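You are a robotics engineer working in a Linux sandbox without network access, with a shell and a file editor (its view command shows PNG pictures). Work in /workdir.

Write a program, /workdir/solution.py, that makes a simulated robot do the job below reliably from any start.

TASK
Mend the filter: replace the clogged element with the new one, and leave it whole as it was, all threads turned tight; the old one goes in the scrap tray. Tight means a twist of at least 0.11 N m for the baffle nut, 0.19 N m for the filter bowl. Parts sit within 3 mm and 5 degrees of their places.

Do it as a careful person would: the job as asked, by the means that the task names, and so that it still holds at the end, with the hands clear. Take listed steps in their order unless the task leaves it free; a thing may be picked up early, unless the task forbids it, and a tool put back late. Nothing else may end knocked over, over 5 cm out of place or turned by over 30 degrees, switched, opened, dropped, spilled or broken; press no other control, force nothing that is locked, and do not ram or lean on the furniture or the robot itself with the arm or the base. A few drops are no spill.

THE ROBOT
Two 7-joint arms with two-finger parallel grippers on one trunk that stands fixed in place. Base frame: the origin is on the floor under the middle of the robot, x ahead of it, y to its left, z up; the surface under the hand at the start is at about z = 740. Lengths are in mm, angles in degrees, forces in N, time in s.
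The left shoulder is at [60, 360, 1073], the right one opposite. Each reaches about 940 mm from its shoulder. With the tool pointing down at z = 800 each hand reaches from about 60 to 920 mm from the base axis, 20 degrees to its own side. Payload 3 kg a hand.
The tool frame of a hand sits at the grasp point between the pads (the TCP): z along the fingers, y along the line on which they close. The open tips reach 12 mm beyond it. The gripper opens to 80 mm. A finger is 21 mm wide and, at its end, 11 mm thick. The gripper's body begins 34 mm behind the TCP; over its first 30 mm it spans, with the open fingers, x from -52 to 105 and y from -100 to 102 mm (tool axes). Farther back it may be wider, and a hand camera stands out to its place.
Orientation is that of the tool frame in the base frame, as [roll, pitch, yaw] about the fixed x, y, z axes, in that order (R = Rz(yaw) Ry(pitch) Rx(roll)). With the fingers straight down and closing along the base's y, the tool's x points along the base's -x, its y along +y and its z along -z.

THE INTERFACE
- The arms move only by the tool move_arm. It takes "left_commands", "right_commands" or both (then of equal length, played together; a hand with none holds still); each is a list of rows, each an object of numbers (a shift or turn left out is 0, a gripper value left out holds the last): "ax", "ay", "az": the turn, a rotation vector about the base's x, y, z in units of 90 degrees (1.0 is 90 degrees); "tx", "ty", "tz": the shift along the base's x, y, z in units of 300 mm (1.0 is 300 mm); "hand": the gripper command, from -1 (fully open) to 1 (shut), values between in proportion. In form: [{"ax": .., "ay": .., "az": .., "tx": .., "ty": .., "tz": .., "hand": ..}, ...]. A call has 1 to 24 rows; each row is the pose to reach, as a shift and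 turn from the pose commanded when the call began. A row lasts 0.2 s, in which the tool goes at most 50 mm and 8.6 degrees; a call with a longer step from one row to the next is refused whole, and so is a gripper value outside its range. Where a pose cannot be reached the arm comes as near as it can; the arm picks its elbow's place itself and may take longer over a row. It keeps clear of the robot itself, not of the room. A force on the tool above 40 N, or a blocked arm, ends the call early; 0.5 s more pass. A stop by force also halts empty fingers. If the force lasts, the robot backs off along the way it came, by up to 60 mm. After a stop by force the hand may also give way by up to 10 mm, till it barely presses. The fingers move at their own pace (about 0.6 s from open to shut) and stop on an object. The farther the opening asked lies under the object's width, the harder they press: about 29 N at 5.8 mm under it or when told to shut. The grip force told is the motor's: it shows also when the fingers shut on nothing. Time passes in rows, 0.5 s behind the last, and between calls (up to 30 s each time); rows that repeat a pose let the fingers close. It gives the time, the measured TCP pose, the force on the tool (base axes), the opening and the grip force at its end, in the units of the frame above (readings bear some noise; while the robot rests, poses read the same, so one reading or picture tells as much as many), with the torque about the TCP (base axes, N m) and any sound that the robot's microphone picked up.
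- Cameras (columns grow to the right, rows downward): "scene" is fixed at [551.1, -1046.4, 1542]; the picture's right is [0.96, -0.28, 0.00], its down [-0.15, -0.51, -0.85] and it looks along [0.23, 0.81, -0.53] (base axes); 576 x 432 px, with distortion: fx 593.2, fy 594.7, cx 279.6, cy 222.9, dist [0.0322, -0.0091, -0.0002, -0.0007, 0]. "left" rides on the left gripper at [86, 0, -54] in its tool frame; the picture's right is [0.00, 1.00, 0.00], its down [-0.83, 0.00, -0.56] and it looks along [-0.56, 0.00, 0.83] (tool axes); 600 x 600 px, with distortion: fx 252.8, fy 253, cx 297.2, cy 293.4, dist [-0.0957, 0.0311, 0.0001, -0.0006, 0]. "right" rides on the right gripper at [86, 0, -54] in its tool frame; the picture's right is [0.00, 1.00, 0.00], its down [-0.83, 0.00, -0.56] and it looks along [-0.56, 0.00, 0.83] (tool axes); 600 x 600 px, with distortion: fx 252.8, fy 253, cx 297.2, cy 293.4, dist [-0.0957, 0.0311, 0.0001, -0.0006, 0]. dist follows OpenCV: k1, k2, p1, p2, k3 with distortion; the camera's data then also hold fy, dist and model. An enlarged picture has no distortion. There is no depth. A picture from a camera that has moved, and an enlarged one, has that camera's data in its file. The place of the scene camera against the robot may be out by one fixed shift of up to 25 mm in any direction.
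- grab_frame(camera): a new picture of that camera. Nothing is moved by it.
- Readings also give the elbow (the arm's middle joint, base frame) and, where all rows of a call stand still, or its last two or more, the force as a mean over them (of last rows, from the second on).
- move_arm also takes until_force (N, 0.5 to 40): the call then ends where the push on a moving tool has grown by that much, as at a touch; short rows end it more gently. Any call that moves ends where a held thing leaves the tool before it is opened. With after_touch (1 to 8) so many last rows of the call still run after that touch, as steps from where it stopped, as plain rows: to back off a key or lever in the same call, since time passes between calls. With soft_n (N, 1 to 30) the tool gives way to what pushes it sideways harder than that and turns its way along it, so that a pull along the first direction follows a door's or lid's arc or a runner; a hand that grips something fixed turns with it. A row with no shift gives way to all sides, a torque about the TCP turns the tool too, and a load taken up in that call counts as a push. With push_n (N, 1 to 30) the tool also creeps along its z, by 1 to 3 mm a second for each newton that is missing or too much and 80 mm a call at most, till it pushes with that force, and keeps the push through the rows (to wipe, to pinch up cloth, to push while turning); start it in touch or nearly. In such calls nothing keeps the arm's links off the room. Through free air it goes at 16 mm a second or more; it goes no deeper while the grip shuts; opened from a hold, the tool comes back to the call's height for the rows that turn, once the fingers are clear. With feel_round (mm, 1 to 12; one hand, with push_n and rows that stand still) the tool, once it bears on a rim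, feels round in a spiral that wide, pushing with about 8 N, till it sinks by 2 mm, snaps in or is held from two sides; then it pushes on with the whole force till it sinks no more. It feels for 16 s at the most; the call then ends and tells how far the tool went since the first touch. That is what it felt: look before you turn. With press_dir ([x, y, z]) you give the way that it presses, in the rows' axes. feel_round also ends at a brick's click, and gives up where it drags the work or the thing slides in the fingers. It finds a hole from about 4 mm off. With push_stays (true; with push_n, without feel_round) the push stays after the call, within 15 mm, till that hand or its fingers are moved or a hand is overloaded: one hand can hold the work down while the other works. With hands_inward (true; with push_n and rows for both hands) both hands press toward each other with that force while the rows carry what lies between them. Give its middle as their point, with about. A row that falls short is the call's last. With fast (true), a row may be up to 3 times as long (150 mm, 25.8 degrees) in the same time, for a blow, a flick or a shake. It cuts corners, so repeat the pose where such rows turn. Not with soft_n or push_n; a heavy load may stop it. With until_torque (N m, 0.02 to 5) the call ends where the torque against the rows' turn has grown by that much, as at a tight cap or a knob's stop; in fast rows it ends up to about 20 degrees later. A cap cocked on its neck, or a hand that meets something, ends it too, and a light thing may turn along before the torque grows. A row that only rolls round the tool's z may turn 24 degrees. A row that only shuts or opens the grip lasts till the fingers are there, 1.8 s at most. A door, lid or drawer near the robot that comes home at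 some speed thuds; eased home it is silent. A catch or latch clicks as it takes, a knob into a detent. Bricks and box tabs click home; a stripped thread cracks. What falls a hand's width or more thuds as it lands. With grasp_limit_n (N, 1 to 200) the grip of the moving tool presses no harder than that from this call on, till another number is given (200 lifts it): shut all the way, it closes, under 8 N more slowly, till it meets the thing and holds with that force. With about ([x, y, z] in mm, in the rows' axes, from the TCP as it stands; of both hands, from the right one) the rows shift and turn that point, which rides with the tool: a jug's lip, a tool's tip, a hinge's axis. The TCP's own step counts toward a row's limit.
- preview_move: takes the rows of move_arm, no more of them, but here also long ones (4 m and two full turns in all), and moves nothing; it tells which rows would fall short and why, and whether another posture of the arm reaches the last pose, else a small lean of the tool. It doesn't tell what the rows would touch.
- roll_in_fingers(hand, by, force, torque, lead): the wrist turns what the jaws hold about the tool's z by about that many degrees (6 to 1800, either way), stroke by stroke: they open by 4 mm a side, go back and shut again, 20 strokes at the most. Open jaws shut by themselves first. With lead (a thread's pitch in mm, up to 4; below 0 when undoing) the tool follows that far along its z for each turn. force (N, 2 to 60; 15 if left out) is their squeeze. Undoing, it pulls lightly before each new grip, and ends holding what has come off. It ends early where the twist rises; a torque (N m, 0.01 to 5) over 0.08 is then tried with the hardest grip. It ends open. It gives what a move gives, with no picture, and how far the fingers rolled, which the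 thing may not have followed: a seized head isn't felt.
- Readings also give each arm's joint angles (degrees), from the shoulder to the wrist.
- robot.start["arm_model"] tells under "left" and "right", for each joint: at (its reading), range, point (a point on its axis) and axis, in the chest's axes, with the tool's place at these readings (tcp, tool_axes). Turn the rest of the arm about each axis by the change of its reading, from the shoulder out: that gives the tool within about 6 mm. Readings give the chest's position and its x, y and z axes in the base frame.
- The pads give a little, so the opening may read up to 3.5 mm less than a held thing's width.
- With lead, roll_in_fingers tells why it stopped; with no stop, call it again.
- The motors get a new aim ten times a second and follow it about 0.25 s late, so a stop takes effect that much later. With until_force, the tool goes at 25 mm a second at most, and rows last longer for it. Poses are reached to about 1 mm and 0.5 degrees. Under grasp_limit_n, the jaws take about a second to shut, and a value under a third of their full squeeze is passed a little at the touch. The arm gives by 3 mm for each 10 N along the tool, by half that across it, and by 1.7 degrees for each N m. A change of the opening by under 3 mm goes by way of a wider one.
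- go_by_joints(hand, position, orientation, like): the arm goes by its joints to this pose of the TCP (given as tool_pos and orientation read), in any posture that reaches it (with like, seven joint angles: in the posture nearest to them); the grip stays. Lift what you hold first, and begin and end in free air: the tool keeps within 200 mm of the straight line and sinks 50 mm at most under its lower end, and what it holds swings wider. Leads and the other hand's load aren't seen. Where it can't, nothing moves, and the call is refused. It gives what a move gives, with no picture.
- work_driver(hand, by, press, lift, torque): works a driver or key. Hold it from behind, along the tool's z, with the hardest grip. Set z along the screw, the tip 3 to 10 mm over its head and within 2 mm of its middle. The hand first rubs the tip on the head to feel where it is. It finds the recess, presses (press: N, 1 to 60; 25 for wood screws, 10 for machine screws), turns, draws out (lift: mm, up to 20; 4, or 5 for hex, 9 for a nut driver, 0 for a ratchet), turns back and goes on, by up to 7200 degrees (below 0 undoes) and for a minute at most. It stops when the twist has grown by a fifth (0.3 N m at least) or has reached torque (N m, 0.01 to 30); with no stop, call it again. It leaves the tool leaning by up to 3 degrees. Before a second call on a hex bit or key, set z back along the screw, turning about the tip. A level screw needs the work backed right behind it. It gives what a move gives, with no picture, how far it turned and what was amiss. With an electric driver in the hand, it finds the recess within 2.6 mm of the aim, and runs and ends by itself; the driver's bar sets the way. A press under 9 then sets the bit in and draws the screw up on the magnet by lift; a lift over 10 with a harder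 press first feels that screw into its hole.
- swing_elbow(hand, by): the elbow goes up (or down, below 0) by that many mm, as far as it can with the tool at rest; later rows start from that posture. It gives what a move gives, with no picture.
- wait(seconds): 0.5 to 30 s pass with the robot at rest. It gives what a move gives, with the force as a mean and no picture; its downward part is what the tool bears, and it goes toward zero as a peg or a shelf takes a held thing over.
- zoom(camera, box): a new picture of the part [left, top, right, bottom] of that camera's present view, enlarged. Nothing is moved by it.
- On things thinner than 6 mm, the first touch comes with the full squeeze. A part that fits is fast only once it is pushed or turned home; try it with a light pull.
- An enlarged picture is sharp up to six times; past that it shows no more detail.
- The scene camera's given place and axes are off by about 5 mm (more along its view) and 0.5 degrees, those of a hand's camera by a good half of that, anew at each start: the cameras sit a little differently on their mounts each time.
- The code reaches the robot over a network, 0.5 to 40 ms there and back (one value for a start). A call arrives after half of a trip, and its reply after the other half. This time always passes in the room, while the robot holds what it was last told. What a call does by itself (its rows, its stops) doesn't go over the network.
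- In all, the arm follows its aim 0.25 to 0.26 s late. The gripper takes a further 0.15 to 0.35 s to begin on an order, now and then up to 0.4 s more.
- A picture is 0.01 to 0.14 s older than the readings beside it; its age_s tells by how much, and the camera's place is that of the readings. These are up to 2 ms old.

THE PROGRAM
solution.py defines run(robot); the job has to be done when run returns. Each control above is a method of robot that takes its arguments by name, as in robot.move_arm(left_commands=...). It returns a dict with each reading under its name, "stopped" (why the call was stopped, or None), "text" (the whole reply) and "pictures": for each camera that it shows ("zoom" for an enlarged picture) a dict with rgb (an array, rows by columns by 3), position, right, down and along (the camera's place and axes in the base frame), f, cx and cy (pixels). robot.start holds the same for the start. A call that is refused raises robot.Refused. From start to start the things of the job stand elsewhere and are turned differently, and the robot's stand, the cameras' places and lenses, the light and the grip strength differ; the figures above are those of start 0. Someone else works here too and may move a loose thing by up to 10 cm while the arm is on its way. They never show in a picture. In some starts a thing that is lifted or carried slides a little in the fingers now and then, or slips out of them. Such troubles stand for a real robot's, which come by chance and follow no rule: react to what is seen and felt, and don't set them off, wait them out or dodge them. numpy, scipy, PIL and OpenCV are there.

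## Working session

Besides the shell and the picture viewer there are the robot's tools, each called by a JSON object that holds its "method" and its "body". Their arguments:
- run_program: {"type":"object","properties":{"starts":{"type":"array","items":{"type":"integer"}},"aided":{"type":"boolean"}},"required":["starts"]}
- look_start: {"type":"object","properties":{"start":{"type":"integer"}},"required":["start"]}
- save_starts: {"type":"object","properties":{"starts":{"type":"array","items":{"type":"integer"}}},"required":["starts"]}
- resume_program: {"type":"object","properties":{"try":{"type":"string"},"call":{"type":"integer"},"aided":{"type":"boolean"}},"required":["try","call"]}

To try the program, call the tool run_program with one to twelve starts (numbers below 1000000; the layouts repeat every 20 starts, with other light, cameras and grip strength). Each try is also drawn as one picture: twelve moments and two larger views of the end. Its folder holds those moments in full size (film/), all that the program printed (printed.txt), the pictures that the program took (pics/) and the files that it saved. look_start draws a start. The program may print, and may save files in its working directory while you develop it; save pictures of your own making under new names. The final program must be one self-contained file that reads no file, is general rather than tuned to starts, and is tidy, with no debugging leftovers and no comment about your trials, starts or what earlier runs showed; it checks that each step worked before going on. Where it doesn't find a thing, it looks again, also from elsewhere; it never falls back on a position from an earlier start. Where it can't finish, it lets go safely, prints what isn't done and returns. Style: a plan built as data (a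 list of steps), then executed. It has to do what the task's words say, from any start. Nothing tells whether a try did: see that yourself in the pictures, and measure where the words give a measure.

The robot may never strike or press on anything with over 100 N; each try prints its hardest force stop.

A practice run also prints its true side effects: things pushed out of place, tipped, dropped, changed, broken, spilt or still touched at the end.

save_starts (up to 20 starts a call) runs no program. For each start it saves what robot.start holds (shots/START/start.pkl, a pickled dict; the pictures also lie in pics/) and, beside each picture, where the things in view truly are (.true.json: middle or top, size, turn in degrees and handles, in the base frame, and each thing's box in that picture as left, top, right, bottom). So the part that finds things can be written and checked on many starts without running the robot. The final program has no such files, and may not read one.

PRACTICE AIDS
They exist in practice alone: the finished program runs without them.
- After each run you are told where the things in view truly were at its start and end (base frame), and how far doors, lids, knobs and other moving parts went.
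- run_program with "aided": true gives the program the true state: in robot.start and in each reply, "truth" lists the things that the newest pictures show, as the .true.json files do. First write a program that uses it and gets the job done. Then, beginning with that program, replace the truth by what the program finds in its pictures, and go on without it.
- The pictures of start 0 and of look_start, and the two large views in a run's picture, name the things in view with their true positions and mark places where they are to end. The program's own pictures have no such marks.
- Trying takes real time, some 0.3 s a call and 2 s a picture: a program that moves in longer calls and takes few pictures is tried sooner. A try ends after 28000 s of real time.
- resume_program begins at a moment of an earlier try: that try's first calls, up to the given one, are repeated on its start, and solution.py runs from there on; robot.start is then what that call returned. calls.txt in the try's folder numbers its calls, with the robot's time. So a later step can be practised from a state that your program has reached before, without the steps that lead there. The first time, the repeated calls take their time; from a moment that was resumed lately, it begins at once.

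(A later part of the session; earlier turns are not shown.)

```bash
cd /workdir && cat dev/p2.py
```

```text
# ----------------------------------------------------------------------------- seeing

SURE = 0.42  # the edge score from which a picture counts as showing a part
# From above, the edges of an upright nut include those of one that is upside down.
UPSIDE_DOWN_DOUBT = 0.05


class View:
    """An enlarged, and so undistorted, picture.

    mount corrects the camera's given place and axes; grey is how that camera shows the bench.
    """

    def __init__(self, picture, mount=np.zeros(6), grey=np.zeros(3)):
        given = np.array([picture[name] for name in ("right", "down", "along")])
        self.picture, self.grey = picture, np.float32(grey)
        self.eye = picture["position"] + mount[:3] @ given
        self.axes = Rotation.from_rotvec(mount[3:], degrees=True).as_matrix().T @ given
        self.f, self.centre = picture["f"], np.array([picture["cx"], picture["cy"]])
        self.blurs = {}

    def project(self, points):
        local = (points - self.eye) @ self.axes.T
        return self.centre + self.f * local[..., :2] / np.maximum(local[..., 2:], 1.0)

    def tones(self, sigma):
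        """The colours, blurred, as logs of their ratio to the bench's."""
        if sigma not in self.blurs:
            logs = np.log(self.picture["rgb"].astype(np.float32) + 12) - self.grey
            self.blurs[sigma] = cv2.GaussianBlur(logs, (0, 0), sigma)
        return self.blurs[sigma]

    def cover(self, bodies, margin=3):
        """1 where the picture is free of these bodies, else 0."""
        free = np.ones(self.picture["rgb"].shape[:2], np.uint8)
        for body in bodies:
            corners = np.clip(self.project(body.skin()), -1e4, 1e4).astype(np.int32)
            cv2.fillConvexPoly(free, cv2.convexHull(corners), 0)
        return cv2.erode(free, np.ones((2 * margin + 1,) * 2, np.uint8)).astype(np.float32)


def sample(image, pixels):
    pixels = pixels.astype(np.float32)
    return cv2.remap(image, pixels[..., 0], pixels[..., 1], cv2.INTER_LINEAR)


class Chart:
    """A level grid of points; a view drawn on it shows that plane as seen from straight above."""

    def __init__(self, centre, half, step, z):
        self.step = step
        ticks = [c + step * np.arange(-round(h / step), round(h / step) + 1)
                 for c, h in zip(centre, half)]
        self.points = np.stack(np.broadcast_arrays(ticks[0][:, None], ticks[1][None], z), -1)

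    def draw(self, view, hidden=(), sigma=0.6):
        """The view's tones on the grid, and where they are in sight."""
        pixels = view.project(self.points)
        return sample(view.tones(sigma), pixels), sample(view.cover(hidden), pixels) > 0.99

    def blur(self, image, mm, weight):
        weight = weight.astype(np.float32)
        smooth = [cv2.GaussianBlur(x, (0, 0), mm / self.step) for x in (image * weight, weight)]
        return smooth[0] / (smooth[1] + 1e-3)

    def patches(self, mask, least):
        """The connected patches of at least that area, each as points, the largest first."""
        count, labels, stats, _ = cv2.connectedComponentsWithStats(mask.astype(np.uint8))
        order = sorted(range(1, count), key=lambda i: -stats[i, cv2.CC_STAT_AREA])
        return [self.points[labels == i][:, :2] for i in order
                if stats[i, cv2.CC_STAT_AREA] * self.step ** 2 >= least]


def bench_chart(step=2.0, z=BENCH):
    return Chart((820, 0), (320, 720), step, z)


def hue(tones, colour):
    r, g, b = np.moveaxis(tones, -1, 0)
    if colour == "blue":
        return b - r > 0.6
    if colour == "green":
        return g - np.maximum(r, b) > 0.25
    if colour == "red":
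        return (r - g > 0.8) & (g - b < 0.3 * (r - g))
    if colour == "brown":
        return (r - g > 0.3) & (g - b > 0.3 * (r - g)) & (g - b < 1.3 * (r - g))
    if colour == "brass":
        return (g - b > 0.25) & (g - b > r - g) & (r > g)
    return np.ptp(tones, axis=-1) < 0.3


def rectangle(points):
    """Middle, half sizes (short side first) and yaw of the least rectangle round the points."""
    centre, (a, b), yaw = cv2.minAreaRect(points.astype(np.float32))
    if a > b:
        a, b, yaw = b, a, yaw + 90
    return np.array(centre), np.array([a, b]) / 2, (yaw + 90) % 180 - 90


def find_board(chart, drawings):
    """The leaning instruction board, by the dark-to-bright step along its foot."""
    steps = []
    for tones, seen in drawings:
        grey = tones.mean(-1)
        step = np.minimum(np.roll(grey, -3, 0), np.roll(grey, -6, 0)) - np.roll(grey, 2, 0)
        valid = np.roll(seen, -6, 0) & np.roll(seen, 2, 0) & (chart.points[..., 0] > chart.points[..., 0].mean())
        valid &= np.roll(grey, -3, 0) > 0
        steps.append(np.clip(step / 0.3, 0, 1) * valid)
    steps = np.max(steps, axis=0).astype(np.float32)
    steps[-8:] = 0
    reach = int(BOARD_WIDTH / 2 / chart.step)
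    best = (0, None, None)
    for yaw in np.arange(-40, 41, 1.0):
        line = np.zeros((2 * reach + 1,) * 2, np.float32)
        along = np.arange(-reach, reach + 1)
        line[np.rint(reach - along * np.sin(np.radians(yaw))).astype(int),
             np.rint(reach + along * np.cos(np.radians(yaw))).astype(int)] += 1 / len(along)
        score = cv2.filter2D(steps, -1, line, borderType=cv2.BORDER_CONSTANT)
        if score.max() > best[0]:
            best = (score.max(), chart.points.reshape(-1, 3)[score.argmax()], yaw)
    score, foot, yaw = best
    if score < 0.35:
        return []
    rotation = turn(UP, yaw) * turn([0, 1, 0], BOARD_LEAN)
    return [Box(foot + rotation.apply([30, 0, BOARD_FACE / 2]),
                [30, BOARD_WIDTH / 2 + 15, BOARD_FACE / 2], rotation)]


def find_binders(chart, drawings):
    """A tall box over each big green patch."""
    green = np.any([hue(tones, "green") & seen for tones, seen in drawings], axis=0)
    return [Box.standing(centre, (*half + 10, 330), yaw)
            for centre, half, yaw in map(rectangle, chart.patches(green, 2500))]


def find_bench(chart, drawings):
    """Two opposite corners of the bench top, which is the widest stretch of even grey."""
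    even = []
    for tones, seen in drawings:
        grey = tones.mean(-1)
        slope = np.hypot(*np.gradient(cv2.GaussianBlur(grey, (0, 0), 1), chart.step))
        even.append(seen & hue(tones, "plain") & (np.abs(grey) < 0.4) & (slope < 0.012))
    even = cv2.erode(np.any(even, axis=0).astype(np.uint8), np.ones((5, 5), np.uint8))
    for top in chart.patches(even, 1e5):
        return top.min(0), top.max(0)
    raise Trouble("the bench is not in sight")


def find_tray(view, hidden):
    """The tray's middle and yaw, from the outline that its red rim and foot make together."""
    chart = bench_chart(1.5, BENCH + TRAY[2])
    tones, seen = chart.draw(view, hidden)
    patches = chart.patches(hue(tones, "red") & seen, 6000)
    if not patches:
        return None
    hull = cv2.convexHull(patches[0].astype(np.float32))[:, 0]
    ways = direction(90, np.arange(0, 360, 10))[:, :2]
    extent = (hull @ ways.T).max(0)

    def misfit(guess):
        corners = Box.standing(guess[:2], np.subtract(TRAY, (8, 8, 0)), guess[2]).skin()
        stretch = (BENCH + TRAY[2] - view.eye[2]) / (corners[:, 2:] - view.eye[2])
        return ((view.eye + (corners - view.eye) * stretch)[:, :2] @ ways.T).max(0) + 5 - extent

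    centre, _, yaw = rectangle(hull)
    fit = min((least_squares(misfit, [*centre, yaw + d]) for d in (0, 90)), key=lambda f: f.cost)
    return (fit.x[:2], fit.x[2]) if np.abs(fit.fun).max() < 8 else None


def screw_match(view, chart):
    """How like a screw head (a bright ring round a dark socket) each place of the chart looks."""
    red = np.exp(chart.draw(view)[0][..., 0])
    reach = round(6 / chart.step)
    radius = np.hypot(*np.mgrid[-reach:reach + 1, -reach:reach + 1]) * chart.step
    ring = cv2.GaussianBlur(((radius > 2.5) & (radius < 5)).astype(np.float32), (0, 0), 0.3 / chart.step)
    return np.pad(cv2.matchTemplate(red, ring, cv2.TM_CCOEFF_NORMED), reach), red


def find_screw_pattern(view, xy):
    """The stand's middle and yaw near xy, by at least three of its four screws."""
    chart = Chart(xy, (110, 110), 0.5, BENCH + SCREW_TOP)
    match = cv2.dilate(screw_match(view, chart)[0], np.ones((7, 7), np.uint8))
    best = (0, None, None)
    for yaw in np.arange(-90, 90, 1.5):
        shifts = np.rint(turn(UP, yaw).apply(SCREWS)[:, :2] / chart.step).astype(int)
        layers = np.array([np.roll(match, -shift, (0, 1)) for shift in shifts])
        score = (layers.sum(0) - 0.8 * layers.min(0)) / 3.2
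        if score.max() > best[0]:
            best = (score.max(), chart.points.reshape(-1, 3)[score.argmax(), :2], yaw)
    return best[1:] if best[0] > 0.6 else None


def find_screws(view, xy, yaw):
    """(screw, pixel) for each screw of the stand that shows clearly."""
    found = []
    for screw in SCREWS:
        chart = Chart(xy + turn(UP, yaw).apply(screw)[:2], (15, 15), 0.2, BENCH + SCREW_TOP)
        match, red = screw_match(view, chart)
        if match.max() < 0.75:
            continue
        spot = chart.points.reshape(-1, 3)[match.argmax()]
        for _ in range(3):
            radius = np.linalg.norm(chart.points - spot, axis=-1)
            bright, dark = np.median(red[(radius > 3.2) & (radius < 4)]), np.median(red[radius < 1.5])
            socket = np.clip(2 * (bright - red) / max(bright - dark, 1) - 0.5, 0, 1) * (radius < 3.5)
            spot = np.average(chart.points.reshape(-1, 3), axis=0, weights=socket.ravel() + 1e-9)
        found.append((screw, view.project(spot)))
    return found


def solve_mount(sightings, xy, yaw):
    """Camera mount and stand together, from (picture, screw, pixel) seen from several sides."""
    def misfit(guess):
        place, spin = np.array([*guess[6:8], BENCH + SCREW_TOP + guess[8]]), turn(UP, guess[9])
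        errors = [View(picture, guess[:6]).project(place + spin.apply(screw)) - pixel
                  for picture, screw, pixel in sightings]
        return np.r_[np.concatenate(errors) / 0.5, guess[:3] / 2.5, guess[3:6] / 0.25, guess[8] / 0.5]

    fit = least_squares(misfit, np.r_[np.zeros(6), xy, 0, yaw], loss="soft_l1")
    return fit.x[:6], fit.x[6:8], fit.x[9], 0.5 * np.median(np.abs(fit.fun[:2 * len(sightings)]))


def outline(part, pose, eye):
    """Points on the part's edges for many poses at once, their tangents, and which are in sight."""
    foot, axis = pose.foot[:, None], pose.axis[:, None]
    level = ((eye - foot) * axis).sum(-1)
    toward = eye - foot - level[..., None] * axis
    away, toward = np.linalg.norm(toward, axis=-1), unit(toward)
    aside = np.cross(axis, toward)
    rows = []

    def add(radius, angle, height, round_edge, shows=True):
        rows.append(np.broadcast_arrays(radius, angle + 0 * level, height, round_edge, shows))

    for radius, low, high in part.drums:
        graze = np.arccos(np.minimum(radius / away, 1))
        arc = np.linspace(-1, 1, int(np.clip(2 * radius, 10, 28)))[None] * 0.97
        add(radius, arc * np.where(level > high, np.pi, graze), high, 1)
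        add(radius, arc * np.where(level < low, np.pi, graze), low, 1)
        heights = np.linspace(low, high, int(np.clip((high - low) / 3, 1, 10)) + 2)[None, 1:-1]
        for side in (-1, 1):
            add(radius, side * graze, heights, 0, away > radius)
    if part.bore:
        add(part.bore, np.linspace(-3, 3, 16)[None], np.where(level > 0, part.height, 0), 1,
            (level > part.height) | (level < 0))
    radius, angle, height, round_edge, shows = (np.concatenate(c, 1) for c in zip(*rows))
    x, y = radius * np.cos(angle), radius * np.sin(angle)
    for size, low, high in part.drums[:2] if part is NUT else part.drums[:1]:
        rise = np.where(np.abs(level - height) < 1e-6, 1e-6, level - height)
        enter, leave = np.sort(np.clip([(low - height) / rise, (high - height) / rise], 0, 1), 0)
        nearest = np.clip((x * (x - away) + y * y) / ((away - x) ** 2 + y * y), enter, leave)
        inside = np.hypot(x + (away - x) * nearest, y * (1 - nearest)) < size - 0.3
        shows = shows & ~(inside & (leave - enter > 1e-3))
    points = foot + x[..., None] * toward + y[..., None] * aside + height[..., None] * axis
    around = unit(x[..., None] * aside - y[..., None] * toward)
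    return points, np.where(round_edge[..., None] > 0, around, axis), shows


def edge_score(view, part, pose, sigma):
    """For many poses: the share (0 to 1) of the part's edges along which the picture has one."""
    points, tangents, shows = outline(part, pose, view.eye)
    pixels = view.project(points)
    normals = unit(view.project(points + tangents) - pixels)[..., ::-1] * [sigma, -sigma]
    tones = view.tones(sigma)
    step = np.linalg.norm(sample(tones, pixels + normals) - sample(tones, pixels - normals), axis=-1)
    framed = ((pixels > 2 * sigma) & (pixels < np.array(tones.shape[1::-1]) - 2 * sigma - 1)).all(-1)
    return (step / (step + 0.1) * (shows & framed)).sum(1) / np.maximum(shows.sum(1), 1)


def fit_pose(view, part, make_pose, guess, spread, crowd=300):
    """Search round the guess, from blurred to sharp, for the pose that fits the picture's edges."""
    rng = np.random.default_rng(0)
    mean, cov = np.array(guess, float), np.diag(np.square(spread, dtype=float))
    per_mm = view.f / np.linalg.norm(make_pose(mean[None]).foot - view.eye)
    for mm in (1.6, 1.1, 0.8, 0.8, 0.5, 0.5, 0.3, 0.3, 0.2, 0.2, 0.2):
        sigma = max(0.8, round(mm * per_mm * 2) / 2)
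        tries = np.vstack([mean, rng.multivariate_normal(mean, cov, crowd)])
        scores = edge_score(view, part, make_pose(tries), sigma)
        elite = tries[np.argsort(-scores)[:crowd // 12]]
        mean, cov = elite[:crowd // 40].mean(0), 1.5 * np.cov(elite.T) + 0.05 * cov
    pose = make_pose(mean[None])
    return float(edge_score(view, part, pose, sigma)[0]), Pose(pose.foot[0], pose.axis[0])


def fit_resting(view, part, xy, floor, spread, rests=None):
    """(score, pose) of the part left on a flat, its thick end's middle within spread of xy."""
    results = []
    for tip, height in rests or part.rests:
        def make_pose(p):
            axis = direction(tip, p[:, 2])
            return Pose(np.c_[p[:, :2] - part.middle * axis[:, :2], np.full(len(p), floor + height)], axis)

        lying = 0 < tip < 180
        ticks = np.linspace(-spread, spread, 9)
        headings = np.arange(0, 180 if tip == 90 else 360, 15) if lying else [0]
        grid = np.array(list(product(xy[0] + ticks, xy[1] + ticks, headings)))
        sigma = max(0.8, round(0.25 * spread * view.f / np.linalg.norm([*xy, floor] - view.eye)))
        scores = edge_score(view, part, make_pose(grid), sigma)
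        for _ in range(3 if lying else 1):
            guess = grid[scores.argmax()]
            score, pose = fit_pose(view, part, make_pose, guess, (spread / 4, spread / 4, 8), 120)
            results.append((score - UPSIDE_DOWN_DOUBT * (tip == 180), pose))
            scores[np.abs((grid[:, 2] - guess[2] + 180) % 360 - 180) < 40] = 0
    return max(results, key=lambda result: result[0])


def fit_on_axis(view, part, xy, low, high):
    """(score, pose) of the part upright within a mm or so of xy, its foot between two heights."""
    foot = np.array([*xy, (low + high) / 2])
    for step, span, sigma in ((1.0, (high - low) / 2, 3.0), (0.4, 2.0, 2.0)):
        play = np.arange(-1.2, 1.3, 0.4) if step < 1 else (-1, 0, 1)
        shifts = np.array(list(product(play, play, np.arange(-span, span + 0.1, step))))
        feet = [*xy, foot[2]] + shifts
        scores = edge_score(view, part, Pose(feet, np.tile(UP, (len(feet), 1))), sigma)
        scores -= 0.005 * np.square(shifts[:, :2]).sum(1)
        foot = feet[scores.argmax()]
    return scores.max(), Pose(foot, UP)


def shows_colour(view, part, pose):
    def tones_on(drums):
        return view.tones(1.0)[view.cover(drums, 0) == 0]

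    drums = solids(part, pose)
    if part is BOWL:
        drain, drums = tones_on(drums[2:]), drums[:1]
        if hue(drain, "brass").sum() <= 0.1 * len(drain):
            return False
    tones = tones_on(drums)
    dark = tones.mean(-1) < -0.5
    if part.colour == "brown":
        return hue(tones, "brown").sum() > 0.4 * len(tones)
    return (hue(tones, "plain") & (dark == (part.colour == "black"))).sum() > 0.12 * len(tones)


def likely_spots(view, colour, hidden):
    """Where a small thing of that colour may lie on the bench, the likeliest first."""
    chart = bench_chart(2.0, BENCH + (22 if colour == "white" else 12))
    tones, seen = chart.draw(view, hidden)
    grey, plain = tones.mean(-1), hue(tones, "plain")
    if colour == "brown":
        strength, least = chart.blur(hue(tones, "brown"), 7, seen), 0.3
    elif colour == "black":
        dark = plain & (grey - chart.blur(grey, 40, seen & (grey > -0.5)) < -0.55)
        strength, least = chart.blur(dark, 9, seen) - chart.blur(dark, 30, seen), 0.2
    else:
        grey = np.where(plain, np.maximum(grey, -0.4), -0.2)
        bright = np.maximum(grey - chart.blur(grey, 18, seen), 0)
        strength, least = chart.blur(bright, 6, seen) - chart.blur(bright, 18, seen), 0.025
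    strength = np.where(seen, strength, 0).astype(np.float32)
    peaks = (strength > least) & (strength == cv2.dilate(strength, np.ones((17, 17), np.uint8)))
    return list(chart.points[peaks][np.argsort(-strength[peaks]), :2])


def is_bare(view, xy, hidden):
    """Whether nothing with a sharp edge shows on the bench round xy."""
    chart = Chart(xy, (40, 40), 1.0, BENCH)
    tones, seen = chart.draw(view, hidden, 1.0)
    slope = np.linalg.norm(np.gradient(tones, axis=(0, 1)), axis=(0, 3))
    return ((slope > 0.08) & seen).sum() < 40
```

```bash
cd /workdir && cat dev/p3.py
```

```text
# ----------------------------------------------------------------------------- the hands
# A stance is [x, y, z, yaw, lean]: the tool points down at that place, turned by yaw about the
# upright and by lean about its closing line. A hold is a part's pose in the tool's frame.

PAD = np.array([0.0, 0.0, 3.5])
CAMERA = np.array([86.0, 0.0, -54.0])
CAMERA_AXES = np.array([[0, 1, 0], [-0.83, 0, -0.56], [-0.56, 0, 0.83]])
WRIST_PLAY = 150
MOST_LEAN = 50
RELEASE = 12


def attitude(stance):
    return turn(UP, stance[..., 3]) * turn([0, 1, 0], 180 + stance[..., 4])


def raised(stance, mm):
    return stance + np.multiply.outer(mm, [0, 0, 1, 0, 0])


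def carried(hold, stance):
    rotation = attitude(stance)
    return Pose(stance[:3] + rotation.apply(hold.foot), rotation.apply(hold.axis))


def hold_of(pose, stance):
    back = attitude(stance).inv()
    return Pose(back.apply(pose.foot - stance[:3]), back.apply(pose.axis))


def slant_of(hold):
    return np.degrees(np.arctan2(hold.axis[0], -hold.axis[2]))


def stance_for(in_tool, place, yaw, lean):
    """The stance at each yaw that brings a point of the tool's frame to the place."""
    stance = np.stack(np.broadcast_arrays(*place, yaw, lean), -1)
    stance[..., :3] -= attitude(stance).apply(in_tool)
    return stance


def spaced(path, step, twist):
    """The way along the path, from after its start, in stances at most step and twist apart."""
    change = np.diff(path, axis=0)
    rows = np.maximum(np.linalg.norm(change[:, :3], axis=1) / step,
                      np.linalg.norm(change[:, 3:], axis=1) / twist)
    gone = np.r_[0, np.cumsum(rows + 1e-9)]
    marks = np.linspace(0, gone[-1], int(np.ceil(gone[-1])) + 1)[1:]
    return np.stack([np.interp(marks, gone, column) for column in np.transpose(path)], -1)


def fingers(gap):
    """The fingers and the gripper's face, as boxes (from, to) in the tool's frame."""
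    return [((-24, -103, -60), (24, 103, -34))] + [
        box for side in (-1, 1) for box in (
            ((-10, side * gap / 2, -8), (10, side * (gap / 2 + 15), 12)),
            ((-11, side * (gap / 2 + 6), -34), (11, side * (gap / 2 + 26), -8)))]


@lru_cache(maxsize=None)
def hand_skin(gap):
    """Points on the gripper, its camera and the wrist, in the tool's frame."""
    boxes = fingers(gap) + [((-32, -103, -112), (32, 103, -34)), ((-53, -17, -82), (-28, 17, -44)),
                            ((30, -16, -84), (111, 16, -48))]
    tool = Pose(np.zeros(3), UP)
    bodies = [Box.between(*box) for box in boxes] + [Drum(tool, 90, -160, -115), Drum(tool, 70, -280, -160)]
    bulge = 55 * direction(*np.mgrid[15:106:15, 0:360:15]).reshape(-1, 3)
    return np.concatenate([body.skin(14) for body in bodies] + [bulge + [0, y, -81] for y in (-55, 55)])


def clearance(stances, skin, obstacles):
    """How near the skin comes, at each of the stances, to the obstacles and to the bench."""
    points = stances[:, None, :3] + skin @ attitude(stances).as_matrix().transpose(0, 2, 1)
    nearest = np.full(len(stances), np.inf)
    for body in obstacles:
        nearest = np.minimum(nearest, body.distance(points).min(1))
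    return nearest, points[..., 2].min(1) - BENCH


class Hand:
    """One arm: it keeps count of the pose that it was last told, which all rows start from."""

    def __init__(self, robot, name, side):
        self.robot, self.name, self.side = robot, name, side
        self.shoulder = robot.start["chest position"] + np.array([60.0, 360 * side, 0])
        self.lens = robot.start["pictures"][name]
        self.mount, self.grey = np.zeros(6), np.zeros(3)
        self.filter_axis = self.part = self.hold = None
        self.reply = robot.start
        self.adopt_measured(-side * 45)

    def reading(self, name):
        return np.array(self.reply[f"{self.name}_{name}"])

    def measured(self):
        return self.reading("tool_pos"), Rotation.from_euler("xyz", self.reading("orientation"), degrees=True)

    def adopt_measured(self, yaw_near):
        self.point, self.rotation = self.measured()
        closing, along = self.rotation.apply([[0, 1, 0], [0, 0, 1]])
        yaw = yaw_near + wrap(heading(closing) - 90 - yaw_near)
        lean = np.degrees(np.arctan2(-along @ direction(90, yaw), -along[2]))
        self.stance = np.array([*self.point, yaw, lean])

    def middle_yaw(self, place):
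        """The yaw at which the wrist stands in the middle of its range."""
        return heading(place[..., :2] - self.shoulder[:2]) - 45 * self.side

    def unwrap(self, place, yaw):
        return self.middle_yaw(place) + wrap(yaw - self.middle_yaw(place))

    def spare_reach(self, stance):
        along = attitude(stance).apply([0, 0, 1])
        wrist = stance[..., :3] - 207 * along - self.shoulder
        axial = (wrist * along).sum(-1)
        return 712 - np.hypot(np.linalg.norm(wrist - axial[..., None] * along, axis=-1) - 88, axial)

    def drawn_in(self, stances, spare=3):
        """The stances, moved toward the shoulder as far as the arm's reach asks."""
        stances = np.array(stances, float)
        for _ in range(5):
            short = np.maximum(spare - self.spare_reach(stances), 0)
            stances[..., :2] += short[..., None] * unit(self.shoulder[:2] - stances[..., :2])
        return stances

    def rows(self, path):
        rows, last = [], np.zeros(3)
        for stance in path:
            spin = (attitude(stance) * self.rotation.inv()).as_rotvec(degrees=True)
            last = min((spin + 360 * k * unit(spin) for k in (0, -1, 1)),
                       key=lambda option: np.linalg.norm(option - last))
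            values = np.r_[(stance[:3] - self.point) / 300, last / 90].tolist()
            rows.append(dict(zip(("tx", "ty", "tz", "ax", "ay", "az"), values)))
        return rows

    def can_reach(self, stances):
        """Whether the arm can go through these stances, from where it is."""
        rows = self.rows(np.vstack([spaced(leg, 400, 60) for leg in zip([self.stance, *stances], stances)]))
        reply = self.robot.preview_move(**{f"{self.name}_commands": rows[:24]})
        return f"{self.name} hand would fall short" not in reply

    def send(self, rows, **options):
        self.reply = self.robot.move_arm(**{f"{self.name}_commands": rows}, **options)

    def follow(self, path, **options):
        """Go through the stances. True if a stop that the options ask for cut the way short."""
        for first in range(0, len(path), 24):
            leg = path[first:first + 24]
            self.send(self.rows(leg), **options)
            point, rotation = self.measured()
            lag = (rotation * attitude(leg).inv()).magnitude() * 100 + np.linalg.norm(point - leg[:, :3], axis=1)
            astray = lag[-1] > 12
            if self.reply["stopped"] or astray or "push_n" in options:
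                self.adopt_measured(leg[lag.argmin(), 3])
            else:
                self.stance, self.point, self.rotation = leg[-1], leg[-1, :3], attitude(leg[-1])
            self.check_load()
            if self.reply["stopped"] and options:
                return True
            if (self.reply["stopped"] or astray) and not options:
                raise Trouble(f"the {self.name} hand was held up on its way")
        return False

    def move(self, stance, step=40, twist=8, **options):
        return self.follow(spaced([self.stance, stance], step, twist), **options)

    def roll(self, stance, **options):
        """Turn to the stance about the upright tool's own axis, which allows longer rows."""
        return self.move(stance, 0.9, 21, **options)

    def settle(self, stance):
        """Come to rest at the stance, taking out what the count of the pose has drifted."""
        self.move(stance, 15)
        for _ in range(3):
            point, rotation = self.measured()
            error = rotation * self.rotation.inv()
            if np.abs(point - self.point).max() < 0.45 and np.degrees(error.magnitude()) < 0.4:
                break
            self.point = self.point + 0.6 * (point - self.point)
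            self.rotation = Rotation.from_rotvec(0.6 * error.as_rotvec()) * self.rotation
            self.follow(np.array([stance, stance]))

    def open(self, gap):
        self.part = self.hold = None
        self.send([{"hand": 1 - min(gap, 80) / 40}])

    def let_go(self):
        self.open(self.reading("finger_gap") + RELEASE)

    def shut_on(self, part):
        self.send([{"hand": 1}])
        if self.reading("finger_gap") < part.thinnest:
            raise Trouble(f"the fingers did not close on the {part.name}")

    def check_load(self):
        if self.part and self.reading("finger_gap") < self.part.thinnest:
            slip = Slip(self.part, self.load_pose().foot[:2])
            self.part = self.hold = None
            raise slip

    def load_pose(self):
        point, rotation = self.measured()
        return Pose(point + rotation.apply(self.hold.foot), rotation.apply(self.hold.axis))

    def view(self, target=None, radius=None):
        """The camera's whole view, or the part of it that shows so much round the target."""
        middle, half = np.array([300, 300]), 300
        if target is not None:
            point, rotation = self.measured()
            local = CAMERA_AXES @ (rotation.inv().apply(target - point) - CAMERA)
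            scale = self.lens["f"] / max(local[2], 1)
            half = int(np.clip(scale * radius, 50, 300))
            middle = np.clip([self.lens["cx"], self.lens["cy"]] + scale * local[:2], half, 600 - half)
        box = [int(edge) for edge in (*middle - half, *middle + half)]
        return View(self.robot.zoom(camera=self.name, box=box)["pictures"]["zoom"], self.mount, self.grey)

    def blinkers(self):
        """What of the hand and its load stands in its own camera's way."""
        point, rotation = self.measured()
        boxes = [Box.between(*box) for box in fingers(self.reading("finger_gap"))]
        own = [Box(point + rotation.apply(box.centre), box.half + 2, rotation) for box in boxes]
        return own + (solids(self.part, self.load_pose()) if self.part else [])

    def skin(self):
        """Points on the hand and its load, in the tool's frame."""
        load = solids(self.part, self.hold) if self.part else []
        gap = round(self.reading("finger_gap").item())
        return np.concatenate([hand_skin(gap)] + [drum.skin(10) for drum in load])
```

```bash
cd /workdir && sed -n 1,380p dev/p4.py
```

```text
# ----------------------------------------------------------------------------- choosing grips

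# Where a part is to be let go, and at which angles of its axis from upright.
Goal = namedtuple("Goal", "kind xy floor tips")
# skew is the angle by which the pads are turned from lying flat on the part.
Grip = namedtuple("Grip", "hand stance hold skew")
YAWS = np.arange(0, 360, 10)
LEANS = np.arange(-48, 49, 8)


def cheapest(options, penalty):
    """Of (cost, option), the least once its penalty is added; penalties are worked out as needed."""
    best = (np.inf, None)
    for cost, option in sorted(options, key=lambda pair: pair[0]):
        if cost >= best[0]:
            break
        best = min(best, (cost + penalty(option), option), key=lambda pair: pair[0])
    return best


def are_alike(grip, other):
    return grip.hand is other.hand and np.all(np.abs(grip.stance - other.stance) < [15, 15, 15, 25, 10])


def strain(hand, stances, slack=0):
    """How awkward each stance is for the arm."""
    off_middle = np.abs(stances[:, 3] - hand.middle_yaw(stances))
    spare = np.minimum(hand.spare_reach(stances), hand.spare_reach(raised(stances, 120)))
    cost = (stances[:, 4] / 12) ** 2 + (off_middle / 100) ** 2 + np.maximum(0, 15 - spare) / 5
    return np.where((off_middle < WRIST_PLAY) & (spare > -slack), cost, np.inf)


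def crowding(stance, gap, obstacles):
    """How tight the way straight down to the stance is."""
    near, low = clearance(raised(stance, np.array([0, 20, 50, 100])), hand_skin(gap), obstacles)
    return max(0, 22 - near.min()) ** 2 / 20 if near.min() > 3 and low.min() > 2 else np.inf


def lowest(part, tip):
    """Height of the part's lowest point over its foot when it is tipped by so much."""
    sin, _, cos = direction(tip, 0)
    return min(min(low * cos, high * cos) - radius * abs(sin) for radius, low, high in part.drums)


def grips_on(part, pose, yaws, lean, skew):
    """(stances, hold) with the pads on the part but the finger tips clear of what it lies on."""
    place = pose.foot + (part.height / 2 if skew else part.grip) * pose.axis
    stances = stance_for(PAD, place, yaws, lean)
    tips = stances[:, 2] - [10, 0, 12] @ np.abs(direction(lean, 0))
    floor = pose.foot[2] + lowest(part, angle_between(pose.axis, UP))
    stances = raised(stances, np.maximum(0, floor + 3 - tips))
    return stances, hold_of(pose, stances[0] - [0, 0, 0, skew, 0])


def grip_options(hand, part, pose, goal):
    """(stances, hold, skew) for each way to take the part; only a mere shift allows any skew."""
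    poses, fans, skews = [pose], [YAWS], [0]
    if is_lying(pose):
        fans = heading(pose.axis) + np.array([[0], [180]])
        if part in (OLD, NEW):
            poses.append(end_for_end(part, pose))
        if goal.kind == "shift":
            skews = range(-90, 90, 15) if part.height < part.opening else range(-30, 31, 15)
    for pose, yaws, lean, skew in product(poses, fans, LEANS, skews):
        yield *grips_on(part, pose, hand.unwrap(pose.foot, yaws + skew), lean, skew), skew


def landing(hand, part, hold, goal, obstacles, slack=0):
    """(cost, stance) for the best way to let the part go at the goal."""
    options, most_lean = [], 20 if part.thread and goal.kind == "filter" else MOST_LEAN
    for tip in {side * tip for tip in goal.tips for side in (-1, 1)}:
        lean = wrap(tip + slant_of(hold))
        if abs(lean) < most_lean:
            height = goal.floor - lowest(part, tip) + part.grip * direction(tip, 0)[2]
            place = np.r_[goal.xy, height]
            stances = stance_for(hold.foot + part.grip * hold.axis, place, hand.unwrap(place, YAWS), lean)
            costs = strain(hand, stances, slack) + (abs(tip) - min(goal.tips)) / (30 if goal.kind == "tray" else 2)
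            if goal.kind == "shift" and 45 < abs(tip) < 135:
                # A lying part is easiest to stand up with its top toward the shoulder.
                tops = heading(attitude(stances).apply(hold.axis))
                costs += (wrap(tops - heading(hand.shoulder - place)) / 25) ** 2
            options += zip(costs, stances)
    return cheapest(options, lambda stance: crowding(stance, part.width + RELEASE, obstacles))


# ----------------------------------------------------------------------------- the bench

class Scene:
    """What is known of the bench. A part that is held or lost has no entry in poses."""

    def __init__(self):
        self.corners = self.stand = self.tray = None
        self.furniture, self.poses, self.last_seen = [], {}, {}

    def margin(self, xy):
        """How far in from the bench's edges."""
        return np.minimum(xy - self.corners[0], self.corners[1] - xy).min(-1)

    def on_filter(self, xy, within=8):
        return np.linalg.norm(xy[:2] - self.stand[0]) < within

    def place_stand(self, xy, yaw):
        """Note where the stand is, with the filter on it whole."""
        self.stand = (xy.copy(), yaw)
        for part in (BOWL, NUT, OLD):
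            self.stack(part, part.seat)

    def stack(self, part, height):
        """Note that the part is on the filter, with its foot so high over the bench."""
        self.poses[part] = Pose(np.r_[self.stand[0], BENCH + height], UP)

    def lose(self, part):
        if part in self.poses:
            self.last_seen[part] = middle_of(part, self.poses.pop(part))[:2]

    def in_tray(self, xy):
        return Box.standing(self.tray[0], TRAY, self.tray[1]).distance(np.r_[xy[:2], BENCH + 17]) < -8

    def floor_at(self, xy):
        if self.tray and self.in_tray(xy):
            return BENCH + TRAY_FLOOR
        plate = stand_solids(*self.stand)[0]
        return BENCH + (PLATE[2] if plate.distance(np.r_[xy[:2], BENCH + 1]) < 0 else 0)

    def fixtures(self):
        """The stand, the filter's head and what is screwed on it, and the furniture."""
        return self.furniture + (stand_solids(*self.stand) if self.stand else [])

    def obstacles(self, but=None, at=None):
        """All that a hand may hit, but for one part and, at the filter, what stands on its axis."""
        bodies = self.fixtures() + (tray_solids(*self.tray) if self.tray else [])
        bodies += [drum for part, pose in self.poses.items() if part is not but
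                   for drum in solids(part, pose)]
        if at is not None and self.on_filter(at):
            return [body for body in bodies if isinstance(body, Box) or not self.on_filter(body.centre)]
        return bodies

    def bowl_range(self):
        """The space that the bowl, the one tall loose thing, may fill if someone moves it."""
        if BOWL not in self.poses or self.on_filter(self.poses[BOWL].foot):
            return []
        return [Drum(Pose(np.r_[self.poses[BOWL].foot[:2], BENCH], UP), BOWL.radius + 100, 0, BOWL.height)]

    def has_room_for(self, part, pose):
        """Whether the part could be in that pose without standing in something else."""
        middle = middle_of(part, pose)
        return all(body.distance(middle) > part.radius / 2 for body in self.obstacles(part))

    def free_spot(self, part, hands, near):
        """Bare bench near that place, well in from the edges and in easy reach of these hands."""
        points = bench_chart(15, BENCH + 15).points.reshape(-1, 3)
        room = np.min([body.distance(points) for body in self.obstacles(part)], axis=0)
        margin = self.margin(points[:, :2])
        stances = np.c_[points, np.zeros((len(points), 2))]
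        spare = np.min([hand.spare_reach(stances) for hand in hands], axis=0)
        cost = (np.linalg.norm(points[:, :2] - near, axis=1) + 6 * np.maximum(100 - room, 0)
                + np.maximum(220 - margin, 0) ** 2 / 50 + 10 * np.maximum(40 - spare, 0))
        if min(room[cost.argmin()], margin[cost.argmin()]) < part.radius + 25:
            raise Trouble(f"there is no room to put the {part.name} down")
        return points[cost.argmin(), :2]


# ----------------------------------------------------------------------------- the job

LOOKOUTS = ((-110, 0, 0), (0, -140, 70), (0, 140, -70), (20, 0, 180), (-130, -280, 0), (-130, 280, 0))
HAND_CLEAR, LOAD_CLEAR = 110, 48
STROKE = 270
TRIES = 7


class Job:
    def __init__(self, robot):
        self.robot, self.scene = robot, Scene()
        self.hands = [Hand(robot, "left", 1), Hand(robot, "right", -1)]
        self.worker, self.seated_at, self.tried = None, {}, []

    # ---- moving about

    def by_nearness(self, xy):
        return sorted(self.hands, key=lambda hand: np.linalg.norm(hand.shoulder[:2] - xy))

    def parking(self, hand):
        return np.array([520.0, 400 * hand.side, BENCH + 280, 0, 0])

    def make_way(self, hand):
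        for other in self.hands:
            if other is not hand and np.linalg.norm(other.point - self.parking(other)[:3]) > 20:
                self.go_over(other, self.parking(other))

    def travel(self, hand, stance):
        self.make_way(hand)
        self.go_over(hand, stance)

    def go_over(self, hand, stance):
        """Bring the hand over the stance, clear even of what may have been moved; loads go low."""
        obstacles, skin = self.scene.obstacles() + self.scene.bowl_range(), hand.skin()
        way = np.vstack([hand.stance, spaced([hand.stance, stance], 10, 6)])
        unchecked = np.ones(len(way), bool)
        for _ in range(60):
            way = hand.drawn_in(way, -4)
            near, low = clearance(way[unchecked], skin, obstacles)
            unchecked[unchecked] = (near < 12) | (low < (LOAD_CLEAR if hand.part else HAND_CLEAR))
            if not unchecked.any():
                hand.follow(spaced([hand.stance, *way], 25 if hand.part else 35, 8))
                return
            unchecked = binary_dilation(unchecked, iterations=3)
            way[unchecked, 2] += 8
            too_high = unchecked & (way[:, 2] > BENCH + 240)
            way[too_high, :2] += 8 * unit(hand.shoulder[:2] - way[too_high, :2])
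        raise Trouble(f"there is no clear way for the {hand.name} hand")

    def rise_clear(self, hand):
        """Straight up, to over all that can stand on the bench or on the filter."""
        if hand.stance[2] < BENCH + 190:
            hand.move(raised(hand.stance, BENCH + 195 - hand.stance[2]), 20)

    # ---- looking

    def lookouts(self, near):
        """The hands as they stand, then brought to one place after another from which to look."""
        yield from sorted(self.hands, key=lambda hand: np.linalg.norm(hand.point[:2] - near))
        for dx, dy, yaw in LOOKOUTS:
            xy = near + (dx, dy)
            hand = self.by_nearness(xy)[0]
            with suppress(Trouble):
                self.travel(hand, hand.drawn_in(np.array([*xy, BENCH + 250, hand.unwrap(xy, yaw), 0])))
            yield hand

    def search(self, name, near, find):
        for hand in self.lookouts(near):
            found = find(hand)
            if found is not None:
                return found
        raise Trouble(f"the {name} was not found")

    def spot_stand(self, hand):
        chart = bench_chart()
        tones, seen = chart.draw(hand.view(), hand.blinkers() + self.scene.furniture)
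        for patch in chart.patches(hue(tones, "blue") & seen, 2000):
            xy = rectangle(patch)[0]
            if self.scene.margin(xy) > 30:
                found = find_screw_pattern(hand.view(np.r_[xy, BENCH], 110), xy)
                if found is not None:
                    return found
        return None

    def look_for_tray(self):
        near = (self.scene.tray or self.scene.stand)[0]
        self.scene.tray = self.search("scrap tray", near, lambda hand: find_tray(
            hand.view(), hand.blinkers() + self.scene.furniture))

    def examine(self, hand, part, xy, spread):
        """(score, pose) of the part near xy; the score is 0 if what is there cannot be the part."""
        floor = self.scene.floor_at(xy)
        view = hand.view(np.r_[xy, floor + part.middle], part.height + spread + 8)
        score, pose = fit_resting(view, part, xy, floor, spread)
        return score * (shows_colour(view, part, pose) and self.scene.has_room_for(part, pose)), pose

    def spot_part(self, hand, part):
        scene = self.scene
        hidden = hand.blinkers() + scene.furniture + stand_solids(*scene.stand)[1:]
        hidden += [drum for other, pose in scene.poses.items() for drum in solids(other, pose)]
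        spots = [xy for xy in likely_spots(hand.view(), part.colour, hidden) if scene.margin(xy) > 10]
        fits = [self.examine(hand, part, xy, 12) for xy in spots[:3]]
        if hand.filter_axis is not None and part in scene.last_seen:
            score, height = self.height_on_filter(hand, part, part.mouth + 4 - part.seat)
            if abs(height - part.perch) < 3:
                height = part.perch
            fits.append((score - 0.1, Pose(np.r_[scene.stand[0], BENCH + height], UP)))
        score, pose = max(fits, key=lambda fit: fit[0], default=(0, None))
        return pose if score > SURE else None

    def locate(self, part):
        if part not in self.scene.poses:
            near = self.scene.last_seen.get(part, self.scene.stand[0])
            self.scene.poses[part] = self.search(part.name, near, lambda hand: self.spot_part(hand, part))
        return self.scene.poses[part]

    def look_again(self, hand, part, spread):
        """Take a loose part's pose afresh, and search for it if it is gone. True if it has not moved."""
        before = self.scene.poses[part]
        self.scene.lose(part)
        score, pose = self.examine(hand, part, self.scene.last_seen[part], spread)
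        if score < SURE:
            self.rise_clear(hand)
            self.locate(part)
            return False
        self.scene.poses[part] = pose
        alike = pose.axis @ before.axis
        return (alike if part.thread else abs(alike)) > 0.95

    def height_on_filter(self, hand, part, most):
        """(score, height over the bench) of the part's foot, from its seat to so far over it."""
        low, high = BENCH + part.seat - 2, BENCH + part.seat + most
        middle = np.r_[hand.filter_axis, (low + high) / 2 + 0.7 * part.height]
        view = hand.view(middle, 35 + 0.4 * part.height + most / 2)
        score, pose = fit_on_axis(view, part, hand.filter_axis, low, high)
        return score * shows_colour(view, part, pose), pose.foot[2] - BENCH

    def measure_stand(self, hand):
        """Find the filter's axis, and how this hand's camera sits, from three views of the screws."""
        (xy, yaw), sightings = self.scene.stand, []
        for twist in (-100, 0, 100):
            stance = hand.drawn_in(np.array([*xy, BENCH + 195, hand.middle_yaw(xy) + twist, 0]))
            self.travel(hand, stance)
            view = hand.view(np.r_[xy, BENCH + 20], 95)
            pattern = find_screw_pattern(view, xy)
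            sightings += [(view.picture, *screw) for screw in find_screws(view, pattern[0] if pattern else xy, yaw)]
        if len(sightings) < 6:
            raise Trouble("too few of the stand's screws could be seen")
        mount, xy, yaw, error = solve_mount(sightings, xy, yaw)
        if error > 1.0:
            raise Trouble("the views of the stand do not agree")
        hand.mount, hand.filter_axis = mount, xy
        if hand is self.worker:
            self.scene.place_stand(xy, yaw)

    # ---- carrying

    def choose_grip(self, part, pose, goals):
        """The best grip for the first of the goals that any grip can serve, and that goal."""
        around_part, tightness = self.scene.obstacles(part, pose.foot), {}

        def held(grip):
            return (grip.hand, *np.round(np.ravel(grip.hold), 1))

        def penalty(grip):
            repeats = sum(are_alike(grip, old) for old in self.tried)
            if repeats > 1 or any(are_alike(grip, old) for old in beyond_reach):
                return np.inf
            here = tuple(grip.stance.round())
            if here not in tightness:
                tightness[here] = crowding(grip.stance, part.opening, around_part)
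            if tightness[here] < np.inf and held(grip) not in arrival:
                arrival[held(grip)] = landing(grip.hand, part, grip.hold, goal, around_goal)
            return tightness[here] + arrival.get(held(grip), [np.inf])[0] + 15 * repeats

        for goal in goals:
            around_goal = self.scene.obstacles(part, goal.xy)
            arrival, beyond_reach, options = {}, [], []
            for hand in self.hands:
                for stances, hold, skew in grip_options(hand, part, pose, goal):
                    costs = strain(hand, stances) + min(abs(skew), 20) + 8 * (hand is not self.worker)
                    options += [(cost, Grip(hand, stance, hold, skew)) for cost, stance in zip(costs, stances)]
            while len(beyond_reach) < 6 and (grip := cheapest(options, penalty)[1]):
                self.make_way(grip.hand)
                ends = grip.stance, arrival[held(grip)][1]
                if grip.hand.can_reach([raised(end, mm) for end in ends for mm in (90, 0, 90)]):
                    return grip, goal
                beyond_reach.append(grip)
        if not self.scene.on_filter(pose.foot):
            self.scene.lose(part)
        raise Trouble(f"the {part.name} lies where no hand can take it")

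    def aim(self, part, grip):
        """The chosen grip, brought to where the part is now known to be."""
        pose, (yaw, lean) = self.scene.poses[part], grip.stance[3:]
        if self.scene.on_filter(pose.foot):
            pose = Pose(np.r_[grip.hand.filter_axis, pose.foot[2]], UP)
        if pose.axis @ carried(grip.hold, grip.stance - [0, 0, 0, grip.skew, 0]).axis < 0:
            pose = end_for_end(part, pose)
        if is_lying(pose):
            yaw += wrap(2 * (heading(pose.axis) + grip.skew - yaw)) / 2
        stances, hold = grips_on(part, pose, [yaw], lean, grip.skew)
        return grip._replace(stance=stances[0], hold=hold)

    def take(self, part, grip):
        """Close the hand on the part; False if on the way it is seen to have been moved."""
        hand, loose = grip.hand, not self.scene.on_filter(self.scene.poses[part].foot)
        over = 15 + max(part.height - part.grip, part.radius)
        self.tried.append(grip)
        if hand.filter_axis is None:
            self.measure_stand(hand)
        self.travel(hand, grip.stance)
        hand.open(part.opening)
        if loose and not self.look_again(hand, part, 12):
            return False
        hand.move(raised(self.aim(part, grip).stance, over + 15), 15)
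        if loose and not self.look_again(hand, part, 5):
```

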